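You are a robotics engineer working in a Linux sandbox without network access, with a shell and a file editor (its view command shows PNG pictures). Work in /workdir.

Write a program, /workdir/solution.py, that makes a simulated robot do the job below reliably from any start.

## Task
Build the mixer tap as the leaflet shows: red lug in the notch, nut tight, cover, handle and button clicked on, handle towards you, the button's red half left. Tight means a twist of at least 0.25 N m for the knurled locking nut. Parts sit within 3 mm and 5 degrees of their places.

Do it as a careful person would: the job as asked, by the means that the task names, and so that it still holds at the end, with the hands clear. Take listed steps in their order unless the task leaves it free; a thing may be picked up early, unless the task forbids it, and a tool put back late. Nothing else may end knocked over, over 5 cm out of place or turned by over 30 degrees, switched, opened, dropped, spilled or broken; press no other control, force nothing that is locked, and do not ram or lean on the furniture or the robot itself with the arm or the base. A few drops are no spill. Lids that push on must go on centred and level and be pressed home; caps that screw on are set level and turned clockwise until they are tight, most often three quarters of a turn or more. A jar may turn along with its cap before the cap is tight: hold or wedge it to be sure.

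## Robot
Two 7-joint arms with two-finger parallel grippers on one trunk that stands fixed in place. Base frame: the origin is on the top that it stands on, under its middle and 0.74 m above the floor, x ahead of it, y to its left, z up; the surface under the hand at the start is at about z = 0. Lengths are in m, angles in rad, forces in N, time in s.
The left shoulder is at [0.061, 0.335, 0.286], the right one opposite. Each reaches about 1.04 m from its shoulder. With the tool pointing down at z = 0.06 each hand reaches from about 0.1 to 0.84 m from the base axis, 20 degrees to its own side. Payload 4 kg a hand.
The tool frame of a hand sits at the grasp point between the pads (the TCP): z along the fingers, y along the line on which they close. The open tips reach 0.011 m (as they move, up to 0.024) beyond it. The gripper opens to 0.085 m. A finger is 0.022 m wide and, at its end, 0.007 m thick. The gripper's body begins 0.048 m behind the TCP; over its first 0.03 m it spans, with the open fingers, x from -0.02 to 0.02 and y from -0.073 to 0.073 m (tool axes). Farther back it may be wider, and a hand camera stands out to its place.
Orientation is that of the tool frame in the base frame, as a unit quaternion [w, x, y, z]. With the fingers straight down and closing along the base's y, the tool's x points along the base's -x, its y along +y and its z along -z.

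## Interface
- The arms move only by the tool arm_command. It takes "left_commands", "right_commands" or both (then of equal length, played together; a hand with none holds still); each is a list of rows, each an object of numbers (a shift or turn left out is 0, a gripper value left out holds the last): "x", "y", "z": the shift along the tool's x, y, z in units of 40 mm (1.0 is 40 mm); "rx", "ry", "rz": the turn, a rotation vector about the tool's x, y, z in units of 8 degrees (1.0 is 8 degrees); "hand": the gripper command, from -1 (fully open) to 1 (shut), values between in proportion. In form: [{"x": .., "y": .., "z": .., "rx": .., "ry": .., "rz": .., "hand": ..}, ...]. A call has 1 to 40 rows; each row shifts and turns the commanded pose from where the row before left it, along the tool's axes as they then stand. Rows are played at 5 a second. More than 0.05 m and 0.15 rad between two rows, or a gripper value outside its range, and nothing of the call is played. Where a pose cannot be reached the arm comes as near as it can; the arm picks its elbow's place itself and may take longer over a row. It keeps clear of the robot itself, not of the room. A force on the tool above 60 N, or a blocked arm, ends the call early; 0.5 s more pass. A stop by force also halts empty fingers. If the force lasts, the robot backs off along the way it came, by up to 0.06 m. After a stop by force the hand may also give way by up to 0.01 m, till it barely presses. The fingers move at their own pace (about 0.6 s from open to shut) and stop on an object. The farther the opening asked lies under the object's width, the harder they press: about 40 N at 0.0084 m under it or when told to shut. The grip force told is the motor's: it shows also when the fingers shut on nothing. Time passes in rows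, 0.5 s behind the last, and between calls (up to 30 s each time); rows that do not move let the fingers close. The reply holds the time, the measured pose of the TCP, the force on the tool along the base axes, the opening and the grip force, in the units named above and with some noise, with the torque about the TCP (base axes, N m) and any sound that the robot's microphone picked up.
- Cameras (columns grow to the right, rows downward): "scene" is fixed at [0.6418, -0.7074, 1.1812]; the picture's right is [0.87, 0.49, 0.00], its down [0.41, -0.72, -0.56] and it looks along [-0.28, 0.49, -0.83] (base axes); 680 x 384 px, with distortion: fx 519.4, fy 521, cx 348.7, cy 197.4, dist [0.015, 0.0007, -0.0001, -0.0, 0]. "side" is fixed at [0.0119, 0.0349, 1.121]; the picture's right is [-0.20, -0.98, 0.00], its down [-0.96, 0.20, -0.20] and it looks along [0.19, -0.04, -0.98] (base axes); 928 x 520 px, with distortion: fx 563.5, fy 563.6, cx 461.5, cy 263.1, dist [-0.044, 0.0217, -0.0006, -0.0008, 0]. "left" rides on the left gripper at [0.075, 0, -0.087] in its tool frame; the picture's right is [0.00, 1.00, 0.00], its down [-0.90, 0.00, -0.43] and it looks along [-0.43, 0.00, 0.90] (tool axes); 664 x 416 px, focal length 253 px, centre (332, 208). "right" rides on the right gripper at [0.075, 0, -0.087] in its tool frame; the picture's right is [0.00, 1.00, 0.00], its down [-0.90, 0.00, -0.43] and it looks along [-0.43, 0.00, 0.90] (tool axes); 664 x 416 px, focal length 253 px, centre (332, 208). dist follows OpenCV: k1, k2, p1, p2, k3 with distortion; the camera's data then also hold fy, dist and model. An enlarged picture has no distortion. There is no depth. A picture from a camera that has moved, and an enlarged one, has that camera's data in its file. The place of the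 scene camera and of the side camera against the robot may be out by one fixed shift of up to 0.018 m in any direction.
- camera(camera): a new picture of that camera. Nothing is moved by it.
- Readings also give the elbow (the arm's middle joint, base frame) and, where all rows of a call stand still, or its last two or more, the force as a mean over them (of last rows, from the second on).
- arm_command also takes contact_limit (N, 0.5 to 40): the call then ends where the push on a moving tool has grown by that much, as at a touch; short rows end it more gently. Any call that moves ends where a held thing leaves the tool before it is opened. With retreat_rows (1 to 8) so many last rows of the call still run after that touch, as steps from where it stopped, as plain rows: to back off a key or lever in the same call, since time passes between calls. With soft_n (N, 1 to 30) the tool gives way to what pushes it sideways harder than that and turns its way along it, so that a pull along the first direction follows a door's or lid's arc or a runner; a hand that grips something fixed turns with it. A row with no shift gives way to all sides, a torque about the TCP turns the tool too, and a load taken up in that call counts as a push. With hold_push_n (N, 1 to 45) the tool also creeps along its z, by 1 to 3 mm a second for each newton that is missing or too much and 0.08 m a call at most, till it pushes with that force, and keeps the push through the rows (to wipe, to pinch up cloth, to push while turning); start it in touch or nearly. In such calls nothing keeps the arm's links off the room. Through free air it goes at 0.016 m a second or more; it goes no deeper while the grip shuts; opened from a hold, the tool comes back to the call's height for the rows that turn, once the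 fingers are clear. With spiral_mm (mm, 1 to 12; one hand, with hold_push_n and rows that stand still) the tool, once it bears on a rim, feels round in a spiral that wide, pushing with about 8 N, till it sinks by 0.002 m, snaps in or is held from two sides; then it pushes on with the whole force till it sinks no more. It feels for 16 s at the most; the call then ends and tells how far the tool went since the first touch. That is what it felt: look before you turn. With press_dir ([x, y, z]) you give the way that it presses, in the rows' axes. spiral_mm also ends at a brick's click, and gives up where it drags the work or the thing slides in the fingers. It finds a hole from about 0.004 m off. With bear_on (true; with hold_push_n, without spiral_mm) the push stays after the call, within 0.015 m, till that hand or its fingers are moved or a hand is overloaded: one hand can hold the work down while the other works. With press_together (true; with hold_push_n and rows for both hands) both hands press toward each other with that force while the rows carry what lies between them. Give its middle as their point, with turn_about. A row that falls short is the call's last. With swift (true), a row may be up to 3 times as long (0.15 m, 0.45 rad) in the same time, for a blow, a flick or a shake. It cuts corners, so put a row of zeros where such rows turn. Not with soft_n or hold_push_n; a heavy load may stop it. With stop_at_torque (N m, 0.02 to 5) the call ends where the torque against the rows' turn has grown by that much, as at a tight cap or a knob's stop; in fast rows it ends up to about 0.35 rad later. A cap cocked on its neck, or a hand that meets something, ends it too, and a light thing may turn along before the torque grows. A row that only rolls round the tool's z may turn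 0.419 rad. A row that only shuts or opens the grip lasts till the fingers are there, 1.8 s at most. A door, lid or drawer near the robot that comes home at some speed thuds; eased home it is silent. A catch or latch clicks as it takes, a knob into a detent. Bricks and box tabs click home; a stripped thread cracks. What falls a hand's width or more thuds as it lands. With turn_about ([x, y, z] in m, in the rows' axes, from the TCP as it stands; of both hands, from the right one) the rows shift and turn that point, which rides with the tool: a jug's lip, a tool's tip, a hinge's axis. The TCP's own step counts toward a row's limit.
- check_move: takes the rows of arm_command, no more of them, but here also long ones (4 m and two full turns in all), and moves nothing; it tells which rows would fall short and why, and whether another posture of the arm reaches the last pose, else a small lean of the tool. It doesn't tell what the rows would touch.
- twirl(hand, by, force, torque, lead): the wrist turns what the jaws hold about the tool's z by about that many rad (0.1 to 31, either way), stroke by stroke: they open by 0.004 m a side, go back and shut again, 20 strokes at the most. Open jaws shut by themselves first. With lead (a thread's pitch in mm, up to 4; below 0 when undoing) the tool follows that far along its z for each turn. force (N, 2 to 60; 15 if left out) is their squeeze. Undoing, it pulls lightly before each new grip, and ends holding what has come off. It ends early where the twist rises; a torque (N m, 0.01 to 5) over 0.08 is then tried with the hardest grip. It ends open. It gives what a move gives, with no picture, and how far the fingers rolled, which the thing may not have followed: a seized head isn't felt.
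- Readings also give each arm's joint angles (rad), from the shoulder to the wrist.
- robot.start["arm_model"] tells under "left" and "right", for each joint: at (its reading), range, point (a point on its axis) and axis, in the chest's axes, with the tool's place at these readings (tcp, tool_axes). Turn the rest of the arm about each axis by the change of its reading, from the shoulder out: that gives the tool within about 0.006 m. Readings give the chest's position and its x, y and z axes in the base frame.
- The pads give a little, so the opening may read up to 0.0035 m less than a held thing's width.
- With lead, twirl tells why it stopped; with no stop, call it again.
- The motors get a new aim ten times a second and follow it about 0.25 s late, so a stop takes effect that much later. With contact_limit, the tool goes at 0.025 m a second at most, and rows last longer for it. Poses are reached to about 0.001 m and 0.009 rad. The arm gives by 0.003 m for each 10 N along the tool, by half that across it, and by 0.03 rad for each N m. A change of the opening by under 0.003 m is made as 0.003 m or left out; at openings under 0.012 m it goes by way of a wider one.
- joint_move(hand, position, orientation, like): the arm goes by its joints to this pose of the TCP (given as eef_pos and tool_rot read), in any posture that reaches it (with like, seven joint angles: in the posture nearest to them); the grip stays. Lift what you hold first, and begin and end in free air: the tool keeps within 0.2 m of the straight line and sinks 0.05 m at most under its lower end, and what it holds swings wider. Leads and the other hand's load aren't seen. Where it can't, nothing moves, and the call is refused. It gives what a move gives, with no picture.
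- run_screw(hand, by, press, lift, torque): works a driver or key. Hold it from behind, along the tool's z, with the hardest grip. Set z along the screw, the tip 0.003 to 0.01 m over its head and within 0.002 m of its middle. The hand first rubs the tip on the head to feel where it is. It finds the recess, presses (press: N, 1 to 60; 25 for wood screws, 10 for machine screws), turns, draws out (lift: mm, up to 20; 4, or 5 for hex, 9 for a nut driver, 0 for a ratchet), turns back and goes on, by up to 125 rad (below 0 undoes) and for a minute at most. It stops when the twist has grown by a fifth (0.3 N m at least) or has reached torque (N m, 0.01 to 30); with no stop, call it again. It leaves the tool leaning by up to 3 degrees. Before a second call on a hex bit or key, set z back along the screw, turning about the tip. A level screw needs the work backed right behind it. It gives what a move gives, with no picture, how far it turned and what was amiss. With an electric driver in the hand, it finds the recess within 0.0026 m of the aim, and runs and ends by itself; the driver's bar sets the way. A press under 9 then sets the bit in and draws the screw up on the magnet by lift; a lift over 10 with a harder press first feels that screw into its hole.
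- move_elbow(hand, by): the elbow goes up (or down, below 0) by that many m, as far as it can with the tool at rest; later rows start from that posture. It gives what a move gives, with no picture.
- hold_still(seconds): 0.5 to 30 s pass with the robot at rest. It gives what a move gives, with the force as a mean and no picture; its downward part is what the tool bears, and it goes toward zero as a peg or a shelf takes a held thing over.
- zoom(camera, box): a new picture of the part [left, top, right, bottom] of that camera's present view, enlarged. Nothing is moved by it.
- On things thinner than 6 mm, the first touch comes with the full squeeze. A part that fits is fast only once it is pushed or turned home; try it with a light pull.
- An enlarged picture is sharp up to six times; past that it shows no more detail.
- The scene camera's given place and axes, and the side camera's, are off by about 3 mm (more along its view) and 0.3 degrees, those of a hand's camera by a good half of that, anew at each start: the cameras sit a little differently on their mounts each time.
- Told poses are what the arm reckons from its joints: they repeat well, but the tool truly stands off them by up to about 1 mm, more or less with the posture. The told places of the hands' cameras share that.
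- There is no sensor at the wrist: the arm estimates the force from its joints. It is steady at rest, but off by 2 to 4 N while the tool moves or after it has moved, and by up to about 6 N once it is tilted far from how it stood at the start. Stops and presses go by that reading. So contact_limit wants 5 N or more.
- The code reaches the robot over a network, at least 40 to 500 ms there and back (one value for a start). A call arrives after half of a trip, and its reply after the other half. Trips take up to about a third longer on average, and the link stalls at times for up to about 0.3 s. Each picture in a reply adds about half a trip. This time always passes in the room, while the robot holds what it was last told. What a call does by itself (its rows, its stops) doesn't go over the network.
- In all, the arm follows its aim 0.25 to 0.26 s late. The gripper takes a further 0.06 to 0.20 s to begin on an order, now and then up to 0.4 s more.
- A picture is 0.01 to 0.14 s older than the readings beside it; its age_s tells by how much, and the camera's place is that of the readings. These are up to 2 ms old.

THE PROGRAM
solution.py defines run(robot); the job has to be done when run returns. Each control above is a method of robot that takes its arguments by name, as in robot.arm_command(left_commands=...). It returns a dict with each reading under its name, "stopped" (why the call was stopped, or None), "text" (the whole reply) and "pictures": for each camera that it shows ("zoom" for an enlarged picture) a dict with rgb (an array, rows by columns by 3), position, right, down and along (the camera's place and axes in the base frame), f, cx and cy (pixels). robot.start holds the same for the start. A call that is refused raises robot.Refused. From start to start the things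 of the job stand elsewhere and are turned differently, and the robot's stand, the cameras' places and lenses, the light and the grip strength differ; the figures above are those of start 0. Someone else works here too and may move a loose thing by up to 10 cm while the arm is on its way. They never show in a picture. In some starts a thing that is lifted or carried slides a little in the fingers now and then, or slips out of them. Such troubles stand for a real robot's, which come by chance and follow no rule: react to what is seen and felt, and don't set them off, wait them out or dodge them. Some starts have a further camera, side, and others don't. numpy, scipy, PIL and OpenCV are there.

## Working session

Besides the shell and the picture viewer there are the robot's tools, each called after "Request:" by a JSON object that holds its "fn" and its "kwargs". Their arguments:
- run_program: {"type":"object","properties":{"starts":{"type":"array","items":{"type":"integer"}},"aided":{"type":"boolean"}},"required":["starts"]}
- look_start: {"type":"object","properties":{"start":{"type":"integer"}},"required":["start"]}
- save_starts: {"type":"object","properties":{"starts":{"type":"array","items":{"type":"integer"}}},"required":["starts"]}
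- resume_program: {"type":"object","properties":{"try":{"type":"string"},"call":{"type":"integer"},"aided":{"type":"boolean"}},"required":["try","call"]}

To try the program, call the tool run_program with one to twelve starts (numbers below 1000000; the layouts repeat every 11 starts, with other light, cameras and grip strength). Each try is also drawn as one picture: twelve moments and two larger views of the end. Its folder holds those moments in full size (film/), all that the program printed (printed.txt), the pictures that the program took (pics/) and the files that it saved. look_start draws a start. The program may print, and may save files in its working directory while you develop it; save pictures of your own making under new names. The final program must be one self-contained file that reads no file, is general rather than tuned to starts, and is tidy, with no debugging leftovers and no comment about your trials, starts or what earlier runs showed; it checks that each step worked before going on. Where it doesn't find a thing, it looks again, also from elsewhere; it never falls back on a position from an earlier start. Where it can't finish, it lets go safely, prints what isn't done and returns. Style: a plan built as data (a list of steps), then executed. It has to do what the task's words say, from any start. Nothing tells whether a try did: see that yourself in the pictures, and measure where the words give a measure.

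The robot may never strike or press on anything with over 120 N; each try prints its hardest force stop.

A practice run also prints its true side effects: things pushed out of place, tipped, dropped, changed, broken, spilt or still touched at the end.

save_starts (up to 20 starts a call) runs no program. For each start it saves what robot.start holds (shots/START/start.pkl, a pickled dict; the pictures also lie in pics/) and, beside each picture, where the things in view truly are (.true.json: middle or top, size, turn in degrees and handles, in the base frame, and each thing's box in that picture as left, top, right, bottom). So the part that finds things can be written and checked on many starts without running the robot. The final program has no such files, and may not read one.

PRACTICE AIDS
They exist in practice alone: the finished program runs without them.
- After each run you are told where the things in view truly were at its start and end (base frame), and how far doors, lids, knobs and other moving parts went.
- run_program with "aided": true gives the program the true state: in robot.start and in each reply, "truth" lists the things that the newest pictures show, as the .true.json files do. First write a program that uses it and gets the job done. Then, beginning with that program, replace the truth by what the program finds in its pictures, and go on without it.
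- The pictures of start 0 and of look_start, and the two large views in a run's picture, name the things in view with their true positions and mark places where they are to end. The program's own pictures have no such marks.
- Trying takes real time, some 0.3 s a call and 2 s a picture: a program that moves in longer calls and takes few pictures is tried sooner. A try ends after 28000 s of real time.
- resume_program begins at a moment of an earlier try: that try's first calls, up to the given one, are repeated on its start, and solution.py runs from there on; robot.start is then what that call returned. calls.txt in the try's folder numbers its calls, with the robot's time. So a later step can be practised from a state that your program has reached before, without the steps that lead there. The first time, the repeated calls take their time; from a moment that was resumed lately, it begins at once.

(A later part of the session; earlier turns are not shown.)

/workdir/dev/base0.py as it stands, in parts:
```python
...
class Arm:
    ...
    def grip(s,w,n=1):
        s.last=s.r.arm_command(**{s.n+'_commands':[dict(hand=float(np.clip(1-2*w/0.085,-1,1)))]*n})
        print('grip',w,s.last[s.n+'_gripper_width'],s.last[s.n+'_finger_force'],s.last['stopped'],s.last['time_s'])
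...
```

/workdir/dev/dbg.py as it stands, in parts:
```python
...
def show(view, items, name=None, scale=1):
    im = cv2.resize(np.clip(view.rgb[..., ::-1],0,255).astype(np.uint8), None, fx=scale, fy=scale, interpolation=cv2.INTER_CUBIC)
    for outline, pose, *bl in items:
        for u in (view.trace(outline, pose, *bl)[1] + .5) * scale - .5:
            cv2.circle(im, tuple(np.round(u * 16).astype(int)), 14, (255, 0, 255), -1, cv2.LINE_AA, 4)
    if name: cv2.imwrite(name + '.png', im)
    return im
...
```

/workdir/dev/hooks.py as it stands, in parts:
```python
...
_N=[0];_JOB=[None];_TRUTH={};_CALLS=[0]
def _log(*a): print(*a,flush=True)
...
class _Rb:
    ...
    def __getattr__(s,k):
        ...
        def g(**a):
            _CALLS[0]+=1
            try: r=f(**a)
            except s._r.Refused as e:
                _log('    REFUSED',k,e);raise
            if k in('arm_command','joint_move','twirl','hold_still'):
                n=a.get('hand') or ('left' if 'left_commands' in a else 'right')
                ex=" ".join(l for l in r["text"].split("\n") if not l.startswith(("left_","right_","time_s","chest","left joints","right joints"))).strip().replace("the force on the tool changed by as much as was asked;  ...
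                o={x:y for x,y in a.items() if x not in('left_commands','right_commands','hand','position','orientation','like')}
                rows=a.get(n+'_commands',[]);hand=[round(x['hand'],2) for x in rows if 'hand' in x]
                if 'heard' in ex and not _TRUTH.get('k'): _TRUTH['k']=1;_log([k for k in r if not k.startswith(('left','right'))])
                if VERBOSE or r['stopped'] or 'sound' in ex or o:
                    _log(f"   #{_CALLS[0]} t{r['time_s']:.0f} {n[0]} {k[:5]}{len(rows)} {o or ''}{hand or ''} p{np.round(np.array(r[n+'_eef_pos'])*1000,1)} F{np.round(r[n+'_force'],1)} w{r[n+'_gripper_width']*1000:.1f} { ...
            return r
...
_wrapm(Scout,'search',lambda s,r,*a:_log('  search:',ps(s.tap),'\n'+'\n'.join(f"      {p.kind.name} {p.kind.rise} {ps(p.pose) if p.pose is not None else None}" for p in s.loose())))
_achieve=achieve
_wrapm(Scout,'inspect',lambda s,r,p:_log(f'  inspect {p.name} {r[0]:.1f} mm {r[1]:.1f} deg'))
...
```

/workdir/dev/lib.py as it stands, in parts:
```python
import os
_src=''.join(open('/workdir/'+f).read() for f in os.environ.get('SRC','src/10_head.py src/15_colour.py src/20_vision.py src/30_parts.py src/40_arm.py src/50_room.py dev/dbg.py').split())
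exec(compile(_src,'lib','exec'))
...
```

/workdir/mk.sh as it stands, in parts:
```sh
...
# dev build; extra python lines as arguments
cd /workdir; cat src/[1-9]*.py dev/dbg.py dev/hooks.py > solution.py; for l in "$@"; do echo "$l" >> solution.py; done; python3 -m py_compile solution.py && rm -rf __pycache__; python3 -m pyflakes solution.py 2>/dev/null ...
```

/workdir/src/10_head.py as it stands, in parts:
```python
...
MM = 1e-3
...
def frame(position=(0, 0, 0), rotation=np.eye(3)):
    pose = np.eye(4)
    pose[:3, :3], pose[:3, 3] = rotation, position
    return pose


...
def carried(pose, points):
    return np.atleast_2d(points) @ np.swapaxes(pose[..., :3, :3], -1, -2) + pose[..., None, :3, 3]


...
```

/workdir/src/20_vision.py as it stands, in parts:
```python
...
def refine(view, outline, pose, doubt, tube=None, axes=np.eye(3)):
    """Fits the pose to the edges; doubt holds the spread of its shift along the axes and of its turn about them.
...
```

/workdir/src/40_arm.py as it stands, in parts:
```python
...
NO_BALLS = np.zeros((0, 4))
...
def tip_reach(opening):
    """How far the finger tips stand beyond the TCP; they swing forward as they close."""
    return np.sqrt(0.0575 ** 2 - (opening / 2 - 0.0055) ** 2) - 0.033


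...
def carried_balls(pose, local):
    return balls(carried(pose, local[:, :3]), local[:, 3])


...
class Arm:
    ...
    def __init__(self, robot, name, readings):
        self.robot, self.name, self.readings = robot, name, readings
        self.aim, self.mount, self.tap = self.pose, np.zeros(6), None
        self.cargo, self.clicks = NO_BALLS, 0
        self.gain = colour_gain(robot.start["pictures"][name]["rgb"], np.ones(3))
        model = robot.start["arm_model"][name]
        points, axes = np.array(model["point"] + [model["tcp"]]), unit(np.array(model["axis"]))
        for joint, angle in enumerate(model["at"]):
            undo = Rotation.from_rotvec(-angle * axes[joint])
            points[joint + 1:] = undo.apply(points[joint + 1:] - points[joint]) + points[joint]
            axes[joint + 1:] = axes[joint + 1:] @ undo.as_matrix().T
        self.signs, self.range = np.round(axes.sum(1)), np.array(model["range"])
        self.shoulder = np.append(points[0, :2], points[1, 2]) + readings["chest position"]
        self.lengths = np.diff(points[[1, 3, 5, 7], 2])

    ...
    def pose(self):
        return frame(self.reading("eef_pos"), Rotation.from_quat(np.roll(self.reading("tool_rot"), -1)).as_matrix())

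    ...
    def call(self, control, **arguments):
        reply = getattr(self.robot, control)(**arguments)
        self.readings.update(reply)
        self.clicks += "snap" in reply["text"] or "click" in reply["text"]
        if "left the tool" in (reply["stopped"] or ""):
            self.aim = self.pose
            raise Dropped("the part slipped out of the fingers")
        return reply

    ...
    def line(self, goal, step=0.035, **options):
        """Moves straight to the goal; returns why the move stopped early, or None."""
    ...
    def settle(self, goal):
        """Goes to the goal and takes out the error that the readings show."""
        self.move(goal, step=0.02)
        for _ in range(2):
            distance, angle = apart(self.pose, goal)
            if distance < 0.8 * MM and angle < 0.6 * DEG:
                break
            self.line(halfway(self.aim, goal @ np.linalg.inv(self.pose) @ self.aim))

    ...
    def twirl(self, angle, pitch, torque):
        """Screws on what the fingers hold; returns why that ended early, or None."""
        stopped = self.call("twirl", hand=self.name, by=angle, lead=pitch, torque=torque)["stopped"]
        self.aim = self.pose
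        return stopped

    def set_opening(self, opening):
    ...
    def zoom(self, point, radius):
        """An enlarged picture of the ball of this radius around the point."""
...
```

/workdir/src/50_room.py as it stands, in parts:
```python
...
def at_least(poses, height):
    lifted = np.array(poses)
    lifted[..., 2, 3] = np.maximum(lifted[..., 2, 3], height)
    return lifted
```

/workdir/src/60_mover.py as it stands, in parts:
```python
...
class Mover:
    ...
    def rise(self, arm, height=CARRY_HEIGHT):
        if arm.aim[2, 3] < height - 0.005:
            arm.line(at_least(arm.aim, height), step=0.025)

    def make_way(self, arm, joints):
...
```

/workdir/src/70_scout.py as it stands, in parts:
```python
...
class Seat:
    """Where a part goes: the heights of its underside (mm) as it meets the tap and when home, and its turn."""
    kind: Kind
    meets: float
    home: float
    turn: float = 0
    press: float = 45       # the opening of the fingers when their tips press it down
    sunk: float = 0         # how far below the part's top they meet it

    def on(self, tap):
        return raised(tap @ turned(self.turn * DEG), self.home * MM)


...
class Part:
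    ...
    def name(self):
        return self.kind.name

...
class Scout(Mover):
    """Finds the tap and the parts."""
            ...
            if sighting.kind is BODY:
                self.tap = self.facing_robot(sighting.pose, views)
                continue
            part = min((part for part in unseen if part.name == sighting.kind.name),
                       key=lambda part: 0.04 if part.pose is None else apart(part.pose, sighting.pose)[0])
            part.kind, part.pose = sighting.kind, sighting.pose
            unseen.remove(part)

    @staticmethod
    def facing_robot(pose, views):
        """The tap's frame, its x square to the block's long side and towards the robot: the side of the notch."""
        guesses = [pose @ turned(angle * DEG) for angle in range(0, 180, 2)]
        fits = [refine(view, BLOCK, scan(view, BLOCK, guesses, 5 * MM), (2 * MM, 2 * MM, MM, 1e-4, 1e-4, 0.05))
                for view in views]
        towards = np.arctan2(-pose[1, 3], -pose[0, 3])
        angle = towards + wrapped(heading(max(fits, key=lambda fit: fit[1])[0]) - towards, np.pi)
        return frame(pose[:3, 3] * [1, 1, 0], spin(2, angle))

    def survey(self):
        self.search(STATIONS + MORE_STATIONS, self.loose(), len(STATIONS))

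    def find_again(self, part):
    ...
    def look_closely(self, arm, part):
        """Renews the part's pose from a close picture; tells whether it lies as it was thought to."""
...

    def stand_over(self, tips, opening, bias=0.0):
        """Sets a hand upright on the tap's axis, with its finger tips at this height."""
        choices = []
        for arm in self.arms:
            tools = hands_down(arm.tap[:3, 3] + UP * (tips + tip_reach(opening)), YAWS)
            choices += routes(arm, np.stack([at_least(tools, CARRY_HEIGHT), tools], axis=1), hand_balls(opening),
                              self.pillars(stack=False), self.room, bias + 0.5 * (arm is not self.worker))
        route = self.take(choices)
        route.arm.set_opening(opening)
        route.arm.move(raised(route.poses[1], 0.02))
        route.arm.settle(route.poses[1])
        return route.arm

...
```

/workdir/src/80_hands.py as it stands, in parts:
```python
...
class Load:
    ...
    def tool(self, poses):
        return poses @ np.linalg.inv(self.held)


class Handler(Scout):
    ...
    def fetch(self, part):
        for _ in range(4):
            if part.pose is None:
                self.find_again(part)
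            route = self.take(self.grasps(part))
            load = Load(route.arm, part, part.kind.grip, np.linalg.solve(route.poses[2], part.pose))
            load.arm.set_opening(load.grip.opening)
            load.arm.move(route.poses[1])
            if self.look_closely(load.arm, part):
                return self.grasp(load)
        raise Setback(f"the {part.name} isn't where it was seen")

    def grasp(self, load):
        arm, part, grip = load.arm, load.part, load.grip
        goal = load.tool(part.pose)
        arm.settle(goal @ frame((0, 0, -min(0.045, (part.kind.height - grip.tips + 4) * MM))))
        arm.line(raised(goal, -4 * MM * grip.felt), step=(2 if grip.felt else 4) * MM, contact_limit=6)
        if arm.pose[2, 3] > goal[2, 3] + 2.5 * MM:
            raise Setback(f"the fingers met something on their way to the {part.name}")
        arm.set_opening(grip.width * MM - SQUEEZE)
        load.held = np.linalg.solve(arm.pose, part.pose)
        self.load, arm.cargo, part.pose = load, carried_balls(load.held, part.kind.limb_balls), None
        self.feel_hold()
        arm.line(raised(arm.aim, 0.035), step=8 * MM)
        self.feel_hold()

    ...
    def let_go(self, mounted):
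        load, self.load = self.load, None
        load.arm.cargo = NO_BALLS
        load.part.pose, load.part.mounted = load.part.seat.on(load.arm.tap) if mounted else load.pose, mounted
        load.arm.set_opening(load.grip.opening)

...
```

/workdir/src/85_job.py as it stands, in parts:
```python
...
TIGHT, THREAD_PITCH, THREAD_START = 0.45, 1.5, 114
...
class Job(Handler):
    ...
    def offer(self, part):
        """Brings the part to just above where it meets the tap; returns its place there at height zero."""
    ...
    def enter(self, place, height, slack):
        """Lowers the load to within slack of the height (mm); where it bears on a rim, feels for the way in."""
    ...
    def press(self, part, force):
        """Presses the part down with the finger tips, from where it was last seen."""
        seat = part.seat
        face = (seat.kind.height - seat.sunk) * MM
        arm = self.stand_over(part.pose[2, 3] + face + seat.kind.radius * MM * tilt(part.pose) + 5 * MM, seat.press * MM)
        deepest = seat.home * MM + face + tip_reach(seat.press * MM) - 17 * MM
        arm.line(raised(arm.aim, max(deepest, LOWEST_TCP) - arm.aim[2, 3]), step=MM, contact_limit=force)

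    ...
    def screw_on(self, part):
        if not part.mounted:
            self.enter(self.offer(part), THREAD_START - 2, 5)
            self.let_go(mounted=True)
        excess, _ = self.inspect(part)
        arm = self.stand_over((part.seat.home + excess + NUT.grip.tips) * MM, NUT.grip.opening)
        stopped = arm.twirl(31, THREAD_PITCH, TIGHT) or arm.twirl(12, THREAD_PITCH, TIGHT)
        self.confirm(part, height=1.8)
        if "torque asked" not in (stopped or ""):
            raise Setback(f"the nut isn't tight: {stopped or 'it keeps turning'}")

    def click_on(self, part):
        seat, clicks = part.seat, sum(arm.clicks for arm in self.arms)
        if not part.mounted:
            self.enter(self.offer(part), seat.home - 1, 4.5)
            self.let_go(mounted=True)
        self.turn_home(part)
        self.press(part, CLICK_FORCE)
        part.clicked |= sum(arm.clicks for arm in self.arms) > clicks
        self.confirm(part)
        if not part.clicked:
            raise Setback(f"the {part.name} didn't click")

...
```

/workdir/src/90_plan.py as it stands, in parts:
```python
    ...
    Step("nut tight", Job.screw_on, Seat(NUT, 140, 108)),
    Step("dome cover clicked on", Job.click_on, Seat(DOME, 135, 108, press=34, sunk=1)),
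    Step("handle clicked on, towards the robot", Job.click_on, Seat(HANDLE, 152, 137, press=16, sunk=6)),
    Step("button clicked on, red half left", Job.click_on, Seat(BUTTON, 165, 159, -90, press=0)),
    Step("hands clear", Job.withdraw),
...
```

```bash
cd /workdir; cat runs/024_start3/printed.txt | cut -c1-250 | grep -v "joint0\|take" | sed -n '1,260p'
```

```text
=== 6 spout on (call 0, t 219, real 49)
   #1 t222 r arm_c5  p[ 256.9 -100.4  290.5] F[-0.7 -0.4 -0.8] w68.0 
   #5 t230 l arm_c1 [-0.6] p[125.9 -39.9 290. ] F[ 0.5  0.6 -0.3] w68.0 
   #6 t232 l arm_c6  p[126.  -41.  111.2] F[ 0.4  0.9 -0.5] w68.0 
    f001_lying_spout q 0.92 xyz [124.12 -37.29   0.45] head -54.5 z [ 0.8 -0.6] | d [-0.9  1.8 -0. ] 1.2deg
    f002_lying_spout q 0.42 xyz [121.32 -33.82   5.5 ] head -54.3 z [ 7.9 -9.6] | d [-3.7  5.3  0.1] 1.2deg
   #8 t233 l arm_c2  p[125.1 -38.3  75.1] F[0.2 2.1 0.6] w67.5 
   #9 t235 l arm_c9 {'contact_limit': 6} p[124.5 -38.2  40.7] F[1.3 0.8 0.2] w67.5 
   #10 t237 l arm_c1 [0.06] p[124.5 -38.2  40.9] F[1.3 0.6 0.6] w49.9 
   #11 t238 l arm_c5  p[124.8 -38.   76.5] F[ 0.7  0.6 -4.1] w49.9 
   #12 t241 l arm_c9  p[125.2 -36.9 290.3] F[-1.3 -0.8 -4.3] w49.9 
   #15 t250 l arm_c5  p[255.8 -98.1 175.8] F[ 0.4  0.6 -2.2] w49.9 
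    f003_gripped_spout q 0.76 xyz [256.37 -96.88 135.78] head -179.8 z [-0.  0.] | d [0.3 1.7 0.4] 0.1deg
   #17 t252 l arm_c1  p[255.5 -99.7 163.8] F[ 0.5  0.1 -3.5] w49.9 
   #18 t254 l arm_c8 {'contact_limit': 7} p[254.9 -99.6 149.7] F[ 1.4 -0.1 -3.2] w49.9 
  lower to 109.0 -> 109.3
   #19 t258 l arm_c15 {'contact_limit': 12} p[254.9 -99.7  91.6] F[0.8 1.4 3.1] w49.9 
  lower to 49.6 -> 51.2
   #20 t259 l arm_c1 [-0.6] p[254.9 -99.6  91.8] F[0.6 0.8 0.6] w68.0 
   #21 t261 l arm_c4  p[254.6 -99.5 168.5] F[ 0.7 -0.1 -2.1] w68.0 
    f004_seated_spout q 0.79 xyz [255.05 -98.9   51.67] head 179.8 z [-0.3  0.2] | d [-0.8 -0.3 -0.2] 0.5deg
  inspect spout -0.2 mm -0.4 deg
=== 7 upper slide ring on (call 22, t 261, real 62)
   #23 t263 l arm_c5  p[254.7 -99.6 290.5] F[-0.1  1.2 -2.6] w68.0 
   #27 t273 r arm_c1 [-0.6] p[164.  148.4 289.9] F[0.2 0.2 2.8] w68.0 
   #28 t275 r arm_c6  p[164.4 147.7  98.1] F[ 0.5 -0.1  2. ] w68.0 
    f005_lying_slide q 0.00 xyz [166.03 144.13   0.4 ] head 107.0 z [-0.  0.] | d [ 1.8 -4.   0.4] 0.0deg
    f006_lying_slide q 0.73 xyz [164.77 147.74  14.02] head 99.5 z [-0.  0.] | d [ 0.5 -0.4  0. ] 7.5deg
   #30 t277 r arm_c3  p[164.8 147.7  43.3] F[-1.2 -1.   2.4] w68.0 
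   #31 t278 r arm_c4 {'contact_limit': 6} p[164.6 147.9  28.3] F[-0.5 -0.7  1.3] w68.0 
   #32 t280 r arm_c1 [0.06] p[164.5 147.8  28.5] F[-0.4 -0.6  1.6] w51.5 
   #33 t281 r arm_c5  p[164.8 147.3  64.2] F[ 0.4 -2.2  1.6] w51.5 
   #34 t284 r arm_c10  p[164.3 147.2 290.1] F[ 1.1 -1.3  1.6] w51.5 
   #37 t289 r arm_c6  p[253.7 -99.8 149.2] F[ 1.6 -0.9  0.5] w51.5 
    f007_gripped_slide q 0.80 xyz [253.05 -99.81 135.65] head 30.3 z [ 0.5 -0.5] | d [-0.7  0.2  0.9] 0.6deg
   #39 t290 r arm_c1  p[ 254.4 -100.4  136.7] F[ 1.2 -1.4 -0.5] w51.5 
   #40 t292 r arm_c7 {'contact_limit': 7} p[254.5 -99.9 122.2] F[ 0.7 -0.9  1.8] w51.5 
  lower to 109.0 -> 108.6
   #41 t293 r arm_c1 [-0.6] p[ 254.5 -100.   122.2] F[ 0.9 -0.8  2. ] w68.5 
   #42 t294 r arm_c2  p[ 254.8 -100.7  168. ] F[ 0.5 -0.9  1.8] w68.5 
    f008_seated_slide q 0.86 xyz [ 253.77 -100.56  102.1 ] head -179.9 z [-1.1  0.1] | d [-0.4  0.   0.5] 1.1deg
  inspect slide ring 0.5 mm -0.0 deg
=== 8 cartridge in, its red lug in the notch (call 43, t 294, real 72)
   #44 t297 r arm_c5  p[ 254.6 -100.   290.8] F[-1.2 -2.2  2.1] w68.5 
   #47 t300 r arm_c1 [0.41] p[ 366.8 -122.8  290.4] F[ 0.5 -1.1  0.7] w25.3 
   #48 t301 r arm_c4  p[ 366.4 -123.4  151.4] F[-1.3 -0.9  2.2] w25.3 
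    f009_lying_cartridge q 0.49 xyz [ 364.19 -124.23   -0.14] head 0.9 z [0. 0.] | d [-2.7 -1.5 -0.2] 0.9deg
   #50 t303 r arm_c3  p[ 364.2 -124.3  100.3] F[ 0.6 -1.   0.9] w25.3 
   #51 t304 r arm_c5 {'contact_limit': 6} p[ 364.  -124.4   81.3] F[-2.4 -1.3  0.2] w25.3 
   #52 t306 r arm_c1 [1.0] p[ 363.9 -124.4   81.1] F[-2.4 -1.2  0.1] w9.1 
   #53 t307 r arm_c5  p[ 364.6 -123.7  116.9] F[-1.3  0.3  0.9] w9.1 
   #54 t310 r arm_c7  p[ 364.2 -124.6  290.7] F[-0.6 -1.4  0.4] w9.1 
   #57 t320 r arm_c3  p[ 254.1 -100.5  215.8] F[ 1.  -0.7  1. ] w9.1 
    f010_gripped_cartridge q 0.74 xyz [ 253.23 -101.25  134.9 ] head -179.7 z [-0.2  0.1] | d [-0.7 -0.6  0.3] 0.1deg
   #59 t322 r arm_c1  p[ 254.6 -100.3  203.5] F[ 0.2 -1.5  0.8] w9.1 
   #60 t322 r arm_c1  p[255.7 -99.6 203.9] F[ 0.7 -1.5  1.3] w9.1 
   #61 t325 r arm_c9 {'contact_limit': 7} p[255.4 -99.8 187.2] F[0.  0.1 0.6] w9.1 
  lower to 106.0 -> 106.2
   #62 t326 r arm_c4  p[255.4 -99.6 173. ] F[-0.2 -1.1  0. ] w9.1 
   #63 t329 r arm_c8 {'contact_limit': 8} p[ 255.5 -100.   161.3] F[-1.6 -0.9  0.8] w9.1 stopped in row 8 (right hand): TOUCH
  lower to 77.0 -> 80.3
   #64 t330 r arm_c1 [0.41] p[ 255.5 -100.   161.3] F[-1.4 -0.5  0. ] w24.8 
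   #65 t331 r arm_c2  p[255.6 -99.7 202.2] F[-0.2 -1.   0.1] w25.3 
    f011_seated_cartridge q 0.83 xyz [ 254.58 -100.22   80.54] head -179.3 z [-0. -0.] | d [0.5 0.4 0.5] 0.5deg
  inspect cartridge 0.5 mm 0.5 deg
=== 9 nut tight (call 66, t 331, real 83)
   #69 t335 l arm_c1 [-0.54] p[432.7 277.7 289.7] F[ 0.9  1.3 -0.4] w64.8 
   #70 t337 l arm_c6  p[432.8 278.2  93. ] F[ 1.9  1.1 -0.4] w64.8 
    f012_lying_nut q 0.69 xyz [433.54 278.09  -0.16] head -0.0 z [-0.  0.] | d [ 0.6  0.2 -0.2] 0.0deg
   #72 t339 l arm_c3  p[433.6 278.3  40. ] F[1.1 0.2 0.8] w64.8 
   #73 t340 l arm_c5 {'contact_limit': 6} p[433.5 278.3  23.6] F[0.2 0.5 0.7] w64.8 
   #74 t342 l arm_c1 [0.12] p[433.5 278.3  23.6] F[0.2 0.6 0.7] w37.6 
nut tight: the nut isn't in the fingers
   #75 t343 l arm_c1 [-0.54] p[433.5 278.3  23.6] F[0.2 0.6 0.8] w65.6 
   #76 t346 l arm_c11  p[433.3 278.5 290.1] F[ 0.7 -0.3 -0.9] w65.6 
   #79 t352 l arm_c1 [-1.0] p[433.4 277.5 359.8] F[ 1.4  0.2 -1.7] w85.1 
  search: xyz [255.01 -99.61   0.22] head -179.8 z [0. 0.] 
      nut 0 xyz [384.44 322.44  -0.05] head -0.0 z [-0.  0.]
      dome cover 0 xyz [ 413.07 -371.15    0.04] head -0.0 z [-0.  0.]
      handle 0 xyz [ 324.7  -287.12    0.06] head 179.9 z [-0.  0.]
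      button 0 xyz [ 393.68 -281.64   -0.02] head -177.6 z [-0.  0.]
   #89 t359 l arm_c1 [-0.54] p[384.5 322.6 289.8] F[ 1.5  0.3 -0.6] w66.4 
   #90 t361 l arm_c6  p[384.4 322.2  92.8] F[ 0.7 -0.3 -0.2] w66.4 
    f013_lying_nut q 0.72 xyz [383.5  322.53  -0.21] head 0.0 z [-0. -0.] | d [-0.9  0.1 -0.2] 0.0deg
   #92 t362 l arm_c3  p[383.4 322.3  40.4] F[0.2 0.2 0. ] w66.4 
   #93 t364 l arm_c5 {'contact_limit': 6} p[383.1 322.2  23.5] F[ 2.3  0.5 -0.3] w66.4 
   #94 t365 l arm_c1 [0.12] p[383.4 322.5  23.8] F[ 1.6  0.9 -1.1] w49.9 
   #95 t367 l arm_c5  p[383.9 322.5  59.2] F[-0.9 -0.6 -2.3] w49.9 
   #96 t370 l arm_c10  p[383.2 322.7 291. ] F[-0.3  0.  -2.1] w49.9 
   #97 t371 r arm_c4  p[255.8 -99.6 289.8] F[0.2 0.5 0.8] w25.3 
   #101 t379 l arm_c5  p[255.8 -98.3 181.4] F[0.  0.4 0.2] w49.9 
    f014_gripped_nut q 0.62 xyz [254.93 -97.69 157.91] head -14.8 z [0. 0.] | d [-1.   0.6  0.5] 0.0deg
   #103 t380 l arm_c1  p[257.4 -99.2 168.9] F[ 1.1  1.7 -0.9] w49.9 
   #104 t385 l arm_c18 {'contact_limit': 7} p[256.9 -99.1 137.8] F[0.7 0.  1.5] w49.9 stopped in row 18 (left hand): TOUCH
  lower to 110.0 -> 113.9
   #105 t386 l arm_c1 [-0.54] p[256.9 -99.1 137.7] F[ 0.8 -0.1  1.1] w65.9 
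   #106 t387 l arm_c2  p[256.9 -98.9 172.9] F[-0.6  0.9 -0.7] w65.9 
    f015_seated_nut q 0.60 xyz [255.75 -98.47 114.27] head -179.8 z [-0.1 -0.2] | d [-0.1  0.2  5.9] 0.2deg
  inspect nut 5.9 mm -0.0 deg
   #108 t389 l arm_c5  p[256.5 -98.8 290.4] F[ 1.2 -0.1 -2.1] w65.9 
   #111 t392 l arm_c1 [-0.54] p[255.8 -98.7 289.7] F[ 0.1 -1.8  0.2] w65.9 
   #112 t394 l arm_c4  p[256.  -98.7 153.7] F[0.6 0.8 0. ] w65.9 
   #113 t394 l arm_c1  p[255.9 -99.  134. ] F[0.9 1.7 0.9] w65.9 
   #114 t460 l twirl0 {'by': 31, 'lead': 1.5, 'torque': 0.45} p[255.1 -99.8 130.7] F[ 0.   0.5 -0.4] w71.5 fingers rolled: 17.628 strokes: 6
   #115 t513 l twirl0 {'by': 12, 'lead': 1.5, 'torque': 0.45} p[255.1 -99.9 129.1] F[-0.7  0.1 -0.3] w71.5 fingers rolled: 7.4 strokes: 5 stopped: the twist at the wrist rose to the torque asked for
   #116 t514 l arm_c2  p[254.9 -99.4 173.4] F[ 0.1  1.  -1.1] w71.5 
    f016_seated_nut q 0.57 xyz [255.77 -98.81 108.19] head -179.8 z [ 0.2 -0.2] | d [-0.1 -0.2 -0.2] 0.3deg
  inspect nut -0.2 mm -0.0 deg
=== 10 dome cover clicked on (call 117, t 514, real 146)
   #120 t518 r arm_c1 [-0.73] p[ 413.2 -371.   289.7] F[0.8 0.7 2.8] w73.6 
   #121 t520 r arm_c6  p[ 412.8 -371.    92. ] F[0.5 0.6 0.7] w73.6 
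    f017_lying_dome q 0.98 xyz [ 414.11 -370.17    0.14] head -0.0 z [-0.  0.] | d [1.  1.  0.1] 0.0deg
   #123 t521 r arm_c3  p[ 414.4 -369.9   48. ] F[ 0.3 -0.2  0.4] w73.6 
   #124 t523 r arm_c7 {'contact_limit': 6} p[ 414.1 -369.8   22.1] F[-0.2 -2.1  1.3] w73.6 
   #125 t524 r arm_c1 [-0.07] p[ 414.1 -369.8   22.3] F[-0.1 -2.2  1.5] w56.0 
   #126 t526 r arm_c5  p[ 414.2 -370.5   57.1] F[-0.9 -2.9  1.1] w56.0 
   #127 t529 r arm_c10  p[ 413.9 -370.4  291.2] F[-0.7 -1.   0.4] w56.0 
   #128 t530 l arm_c5  p[254.5 -99.9 290.5] F[ 1.1  0.2 -0.7] w71.5 
   #132 t539 r arm_c5  p[ 253.8 -100.1  173.8] F[-0.5 -2.   1.6] w56.0 
    f018_gripped_dome q 0.84 xyz [ 253.64 -101.03  151.62] head 0.5 z [-0.2  0.2] | d [-0.1 -0.5 -0. ] 0.4deg
   #134 t540 r arm_c1  p[ 254.  -100.2  162.4] F[-1.1 -1.1  1. ] w56.0 
   #135 t545 r arm_c18 {'contact_limit': 7} p[254.2 -99.6 131.4] F[ 0.4 -0.6  2.5] w56.0 stopped in row 18 (right hand): TOUCH
  lower to 105.0 -> 109.2
   #136 t546 r arm_c1 [-0.73] p[254.2 -99.6 131.3] F[ 0.6 -0.5  1.2] w73.9 
   #137 t547 r arm_c3  p[253.9 -99.9 182.7] F[-0.4 -1.6  1.9] w73.9 
    f019_seated_dome q 0.86 xyz [ 253.95 -100.2   109.11] head -179.8 z [-0.   0.1] | d [-0.2  0.4  1. ] 0.1deg
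  inspect dome cover 1.0 mm -0.0 deg
   #139 t549 r arm_c5  p[ 254.3 -100.3  290.4] F[ 1.2 -0.6  1.3] w73.9 
   #142 t552 r arm_c1 [0.2] p[ 254.3 -100.4  289.9] F[ 0.3 -0.5  0.8] w33.9 
   #143 t554 r arm_c4  p[ 254.1 -100.4  181. ] F[ 0.  -1.5  0.6] w33.9 
   #144 t554 r arm_c1  p[ 254.  -100.8  161. ] F[-0.9 -0.3  1.7] w33.9 
['stopped', 'text', 'time_s', 'chest position', 'chest axes', 'heard', 'stopped in row 23 (right hand)', 'pictures']
   #145 t560 r arm_c24 {'contact_limit': 38} p[254.2 -99.9 154.5] F[-1.  -1.8  3.2] w33.9 heard: snap stopped in row 23 (right hand): TOUCH
   #146 t561 r arm_c2  p[ 253.6 -100.7  182.7] F[-1.4 -1.9  1.9] w33.9 
    f020_seated_dome q 0.78 xyz [ 254.09 -100.56  107.89] head -179.8 z [-0.   0.2] | d [-0.   0.  -0.2] 0.2deg
  inspect dome cover -0.2 mm -0.0 deg
=== 11 handle clicked on, towards the robot (call 147, t 561, real 162)
   #148 t563 r arm_c5  p[ 254.4 -100.9  290.2] F[ 1.3 -0.4  1.6] w33.9 
   #152 t574 l arm_c1 [-0.32] p[ 310.7 -279.3  289.9] F[-0.9 -0.3 -0.8] w55.7 
   #153 t576 l arm_c6  p[ 310.7 -278.9   96.9] F[0.7 0.6 0. ] w55.7 
    f021_lying_handle q 0.84 xyz [ 328.76 -285.06    0.03] head -179.8 z [-0.  0.] | d [ 4.1  2.1 -0. ] 0.3deg
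   #155 t578 l arm_c3  p[ 321.4 -280.6   55.9] F[ 0.6 -1.6 -1.4] w55.7 
   #156 t580 l arm_c8 {'contact_limit': 6} p[ 325.7 -283.4   27.2] F[ 0.8 -0.5  0.1] w55.7 
   #157 t581 l arm_c1 [0.34] p[ 325.5 -283.6   27.9] F[ 0.6  0.4 -1.1] w39.7 
   #158 t583 l arm_c5  p[ 325.1 -282.7   62.3] F[ 0.3 -1.6 -2.5] w39.7 
   #159 t586 l arm_c10  p[ 324.5 -282.   289.3] F[-0.5  0.8 -3.1] w39.7 
   #162 t590 l arm_c4  p[251.8 -96.7 197.3] F[-0.5 -0.5 -0.4] w39.7 
    f022_gripped_handle q 0.73 xyz [254.49 -96.5  166.93] head -179.0 z [-1.6  0.8] | d [-0.6  1.6 -2.5] 1.9deg
   #164 t592 l arm_c1  p[253.6 -99.5 187.7] F[-0.1  1.6 -1.8] w39.7 
    f023_gripped_handle q 0.71 xyz [255.69 -98.77 156.99] head -179.5 z [-0.3  0.1] | d [ 0.1  0.1 -0.3] 0.1deg
   #166 t593 l arm_c1  p[253.5 -99.3 187.8] F[-0.3  1.3 -1.6] w39.7 
   #167 t596 l arm_c12 {'contact_limit': 7} p[253.8 -99.  165.7] F[2.  0.3 1.6] w39.7 
  lower to 134.0 -> 134.6
   #168 t597 l arm_c1 [-0.32] p[253.2 -99.6 165.5] F[ 0.8 -0.6  0.8] w56.3 
   #169 t598 l arm_c2  p[253.  -98.7 215.8] F[ 0.5 -0.7 -2.6] w56.3 
    f024_seated_handle q 0.72 xyz [256.64 -98.88 135.55] head 179.9 z [-0.1 -0. ] | d [ 0.8 -0.2 -1.8] 0.4deg
  inspect handle -1.8 mm -0.3 deg
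   #171 t600 l arm_c3  p[253.4 -99.  290.2] F[ 0.3 -1.2 -2.1] w56.3 
   #174 t603 l arm_c1 [0.62] p[255.8 -98.7 290.2] F[ 0.   1.5 -2.2] w16.3 
   #175 t604 l arm_c3  p[255.8 -99.3 206.7] F[-0.1  0.7 -1. ] w16.3 
   #176 t605 l arm_c1  p[255.9 -98.2 187.6] F[ 0.7 -0.4 -0.3] w16.3 
   #177 t610 l arm_c21 {'contact_limit': 38} p[256.1 -99.7 182.1] F[-3.6  8.3 28.7] w14.4 heard: snap
   #178 t611 l arm_c2  p[255.4 -98.1 214.3] F[ 0.5  0.2 -2.1] w16.0 stopped in row 2 (left hand): the held thing left the tool; the commanded pose is now the measured one
handle clicked on, towards the robot: the part slipped out of the fingers
    f025_seated_handle q 0.48 xyz [256.95 -98.18 134.43] head -179.8 z [-0.2  0.1] | d [ 1.1  0.5 -2.9] 0.2deg
   #180 t613 l arm_c4  p[255.2 -97.6 290. ] F[ 1.   0.4 -1.4] w16.0 
   #183 t619 l arm_c1 [-1.0] p[256.  -98.3 290. ] F[-0.6  0.1 -1.7] w85.1 
   #184 t620 l arm_c2  p[256.2 -98.5 246.2] F[2.  0.3 0.7] w85.1 
   #185 t620 l arm_c1  p[255.9 -98.1 226.5] F[-0.1  1.  -0.6] w85.1 
    f026_seated_handle q 0.72 xyz [256.87 -98.14 135.74] head -179.8 z [-0.1 -0. ] | d [ 1.   0.5 -1.6] 0.1deg
  inspect handle -1.6 mm 0.1 deg
   #187 t622 l arm_c3  p[255.9 -98.  290.2] F[-0.8  0.5 -2. ] w85.1 
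   #190 t626 l arm_c1 [0.62] p[256.1 -99.  290.3] F[ 0.3  0.4 -0.1] w16.3 
   #191 t627 l arm_c3  p[255.2 -98.7 207.4] F[ 0.1  0.1 -1.6] w16.3 
   #192 t628 l arm_c1  p[255.4 -98.8 187.7] F[0.8 0.5 0.1] w16.3 
   #193 t634 l arm_c22 {'contact_limit': 38} p[ 256.2 -100.   182.1] F[-2.7  8.9 30.7] w14.1 
   #194 t635 l arm_c2  p[255.4 -98.6 214.6] F[ 1.5  0.1 -2.3] w14.1 
    f027_seated_handle q 0.53 xyz [256.7  -98.17 134.62] head 179.0 z [-0.2 -0.1] | d [ 0.8  0.5 -2.8] 1.2deg
  inspect handle -2.8 mm -1.2 deg
=== 12 button clicked on, red half left (call 195, t 635, real 186)
   #198 t640 r arm_c1 [0.15] p[ 393.6 -281.6  289.9] F[-0.6 -1.1  1.6] w36.8 
   #199 t642 r arm_c6  p[ 393.9 -281.6   95. ] F[-0.5  0.6  1.9] w36.8 
    f028_lying_button q 1.01 xyz [ 391.78 -281.17   -0.14] head -177.5 z [-0.  0.] | d [-1.9  0.5 -0.1] 0.1deg
   #201 t643 r arm_c3  p[ 391.5 -281.3   39.8] F[-0.4 -0.4  1.3] w36.8 
   #202 t645 r arm_c4 {'contact_limit': 6} p[ 391.2 -281.2   25.3] F[-0.8  0.1  1.2] w36.8 
   #203 t646 r arm_c1 [0.81] p[ 391.1 -281.2   25.3] F[-1.  -0.2  1. ] w20.0 
   #204 t648 r arm_c5  p[ 391.8 -281.1   60.8] F[-0.3 -1.3  0.9] w20.0 
   #205 t650 r arm_c10  p[ 392.  -281.3  289.9] F[0.9 0.1 1.3] w20.0 
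   #206 t652 l arm_c3  p[255.4 -98.5 289.2] F[-0.6 -0.2 -1.1] w16.8 
   #210 t663 r arm_c4  p[253.9 -99.9 207.6] F[-2.  -1.1  1.3] w20.0 
    f029_gripped_button q 0.74 xyz [253.68 -99.93 181.81] head 90.4 z [-0.3 -0.1] | d [-0.2  0.6 -0.3] 0.3deg
   #212 t664 r arm_c1  p[ 254.5 -100.5  196.1] F[ 0.9 -1.4  1.5] w20.0 
   #213 t667 r arm_c8 {'contact_limit': 7} p[ 254.9 -100.3  184.7] F[ 0.1 -0.1  2.7] w20.0 stopped in row 8 (right hand): TOUCH
  lower to 156.0 -> 158.8
   #214 t668 r arm_c1 [0.15] p[ 254.9 -100.4  184.6] F[-0.2 -0.2  1.8] w36.0 
   #215 t669 r arm_c2  p[ 254.2 -100.7  220.4] F[-0.6 -0.6  1.5] w36.0 
    f030_seated_button q 0.86 xyz [ 254.42 -100.19  157.67] head 90.6 z [ 0.4 -0.1] | d [ 0.3  0.4 -1.4] 0.6deg
  inspect button -1.4 mm 0.4 deg
   #217 t671 r arm_c3  p[ 254.8 -100.2  290.1] F[-0.3 -1.1  1. ] w36.0 
   #220 t674 r arm_c1 [1.0] p[ 254.  -100.4  290. ] F[-0.9 -1.3  1.1] w0.0 
   #221 t675 r arm_c3  p[ 253.7 -100.8  218.7] F[ 1.3 -0.5  1. ] w0.0 
   #222 t676 r arm_c1  p[ 253.8 -100.7  198.7] F[-0.1 -1.6  1.8] w0.0 
   #223 t681 r arm_c21 {'contact_limit': 38} p[ 254.2 -100.1  192.9] F[-1.3 -2.   4.8] w0.0 heard: snap stopped in row 21 (right hand): TOUCH
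   #224 t682 r arm_c2  p[ 254.  -100.5  220.1] F[ 0.  -1.1  0. ] w0.0 
    f031_seated_button q 0.77 xyz [ 254.5  -100.07  156.56] head 89.7 z [ 0.3 -0.1] | d [ 0.4  0.5 -2.5] 0.6deg
  inspect button -2.5 mm -0.5 deg
=== 13 hands clear (call 225, t 682, real 202)
   #226 t684 r arm_c3  p[ 253.8 -101.3  289.8] F[-1.5 -1.4  1.2] w0.0 
The tap is built.
```

View /workdir/runs/024_start3/film.png

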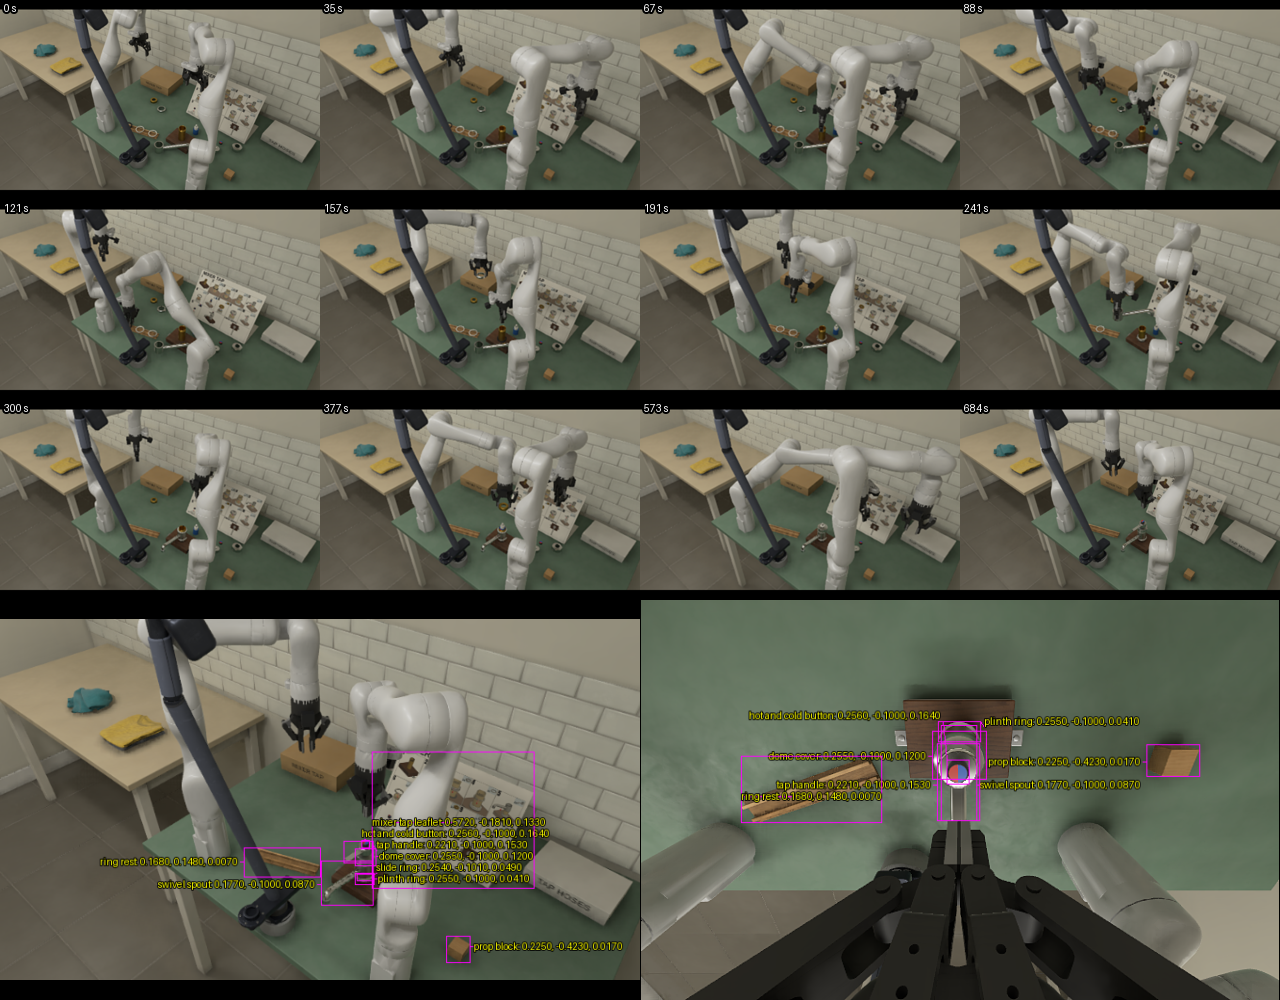

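```bash
cd /workdir; python3 - <<'E'
p='src/40_arm.py';s=open(p).read()
s=s.replace("self.cargo, self.clicks = NO_BALLS, 0","self.loaded, self.cargo, self.clicks = False, NO_BALLS, 0")
s=s.replace('''        self.clicks += "snap" in reply["text"] or "click" in reply["text"]
        if "left the tool" in (reply["stopped"] or ""):
''','''        self.clicks += any(word in str(reply.get("heard")) for word in ("snap", "click"))
        if self.loaded and "left the tool" in (reply["stopped"] or ""):
''')
s=s.replace('''        """Screws on what the fingers hold; returns why that ended early, or None."""
        stopped = self.call("twirl", hand=self.name, by=angle, lead=pitch, torque=torque)["stopped"]
        self.aim = self.pose
        return stopped
''','''        """Screws on what is between the fingers; returns why that ended, or None if it keeps turning."""
        stopped = None
        while angle > 0 and not stopped:
            stopped = self.call("twirl", hand=self.name, by=15, lead=pitch, torque=torque)["stopped"]
            self.aim, angle = self.pose, angle - 15
        return stopped
''')
open(p,'w').write(s)
p='src/60_mover.py';s=open(p).read()
s=s.replace('''        if arm.aim[2, 3] < height - 0.005:
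            arm.line(at_least(arm.aim, height), step=0.025)
''','''        for _ in range(2):
            if arm.aim[2, 3] < height - 0.005:
                arm.line(at_least(arm.aim, height), step=0.025)
''')
open(p,'w').write(s)
p='src/70_scout.py';s=open(p).read()
s=s.replace("    sunk: float = 0         # how far below the part's top they meet it\n","")
s=s.replace('''    def stand_over(''','''    @staticmethod
    def still_there(arm, part):
        view = arm.zoom(carried(part.pose, part.kind.top)[0], (part.kind.radius + 22) * MM)
        return refine(view, part.kind.outline, part.pose, (MM, MM, MM, 0.01, 0.01, 0.01))[1] > 0.25

    def stand_over(''')
open(p,'w').write(s)
p='src/80_hands.py';s=open(p).read()
s=s.replace('''            if self.look_closely(load.arm, part):
                return self.grasp(load)
''','''            if self.look_closely(load.arm, part):
                back = min(0.045, (part.kind.height - load.grip.tips + 4) * MM)
                load.arm.settle(load.tool(part.pose) @ frame((0, 0, -back)))
                if self.still_there(load.arm, part):
                    return self.grasp(load)
''')
s=s.replace('''        arm.settle(goal @ frame((0, 0, -min(0.045, (part.kind.height - grip.tips + 4) * MM))))
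''','')
s=s.replace('''        self.load, arm.cargo, part.pose = load, carried_balls(load.held, part.kind.limb_balls), None
''','''        self.load, part.pose = load, None
        arm.loaded, arm.cargo = True, carried_balls(load.held, part.kind.limb_balls)
''')
s=s.replace("        load.arm.cargo = NO_BALLS\n","        load.arm.loaded, load.arm.cargo = False, NO_BALLS\n")
open(p,'w').write(s)
p='src/85_job.py';s=open(p).read()
s=s.replace("face = (seat.kind.height - seat.sunk) * MM","face = seat.kind.height * MM")
s=s.replace("tip_reach(seat.press * MM) - 17 * MM","tip_reach(seat.press * MM) - 19 * MM")
s=s.replace("stopped = arm.twirl(31, THREAD_PITCH, TIGHT) or arm.twirl(12, THREAD_PITCH, TIGHT)","stopped = arm.twirl(45, THREAD_PITCH, TIGHT)")
s=s.replace("self.enter(self.offer(part), seat.home - 1, 4.5)","self.enter(self.offer(part), seat.home, 4.5)")
open(p,'w').write(s)
p='src/90_plan.py';s=open(p).read()
s=s.replace("press=34, sunk=1","press=34").replace("152, 137, press=16, sunk=6","152, 135.5, press=0").replace("165, 159, -90","165, 157.3, -90")
open(p,'w').write(s)
p='dev/hooks.py';s=open(p).read()
s=s.replace("                if 'heard' in ex and not _TRUTH.get('k'): _TRUTH['k']=1;_log([k for k in r if not k.startswith(('left','right'))])\n","")
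s=s.replace("_achieve=achieve","""def _still(arm,part):
    view = arm.zoom(carried(part.pose, part.kind.top)[0], (part.kind.radius + 22) * MM)
    P,q=refine(view, part.kind.outline, part.pose, (MM, MM, MM, 0.01, 0.01, 0.01))
    _N[0]+=1;nm=f"f{_N[0]:03d}_still_{part.name.split()[0]}";cv2.imwrite(nm+'.jpg',show(view,[(part.kind.outline,P)]),[1,85])
    _log(f"    {nm} q {q:.2f} d {np.round((P[:3,3]-part.pose[:3,3])*1000,1)}");return q>0.25
Scout.still_there=staticmethod(_still)
_achieve=achieve""")
open(p,'w').write(s)
E
./mk.sh; df -h /workdir | tail -1; du -sh runs/024_start3
```

```text
/dev/vda        252G  3.2G   78G   4% /
59M	runs/024_start3
```

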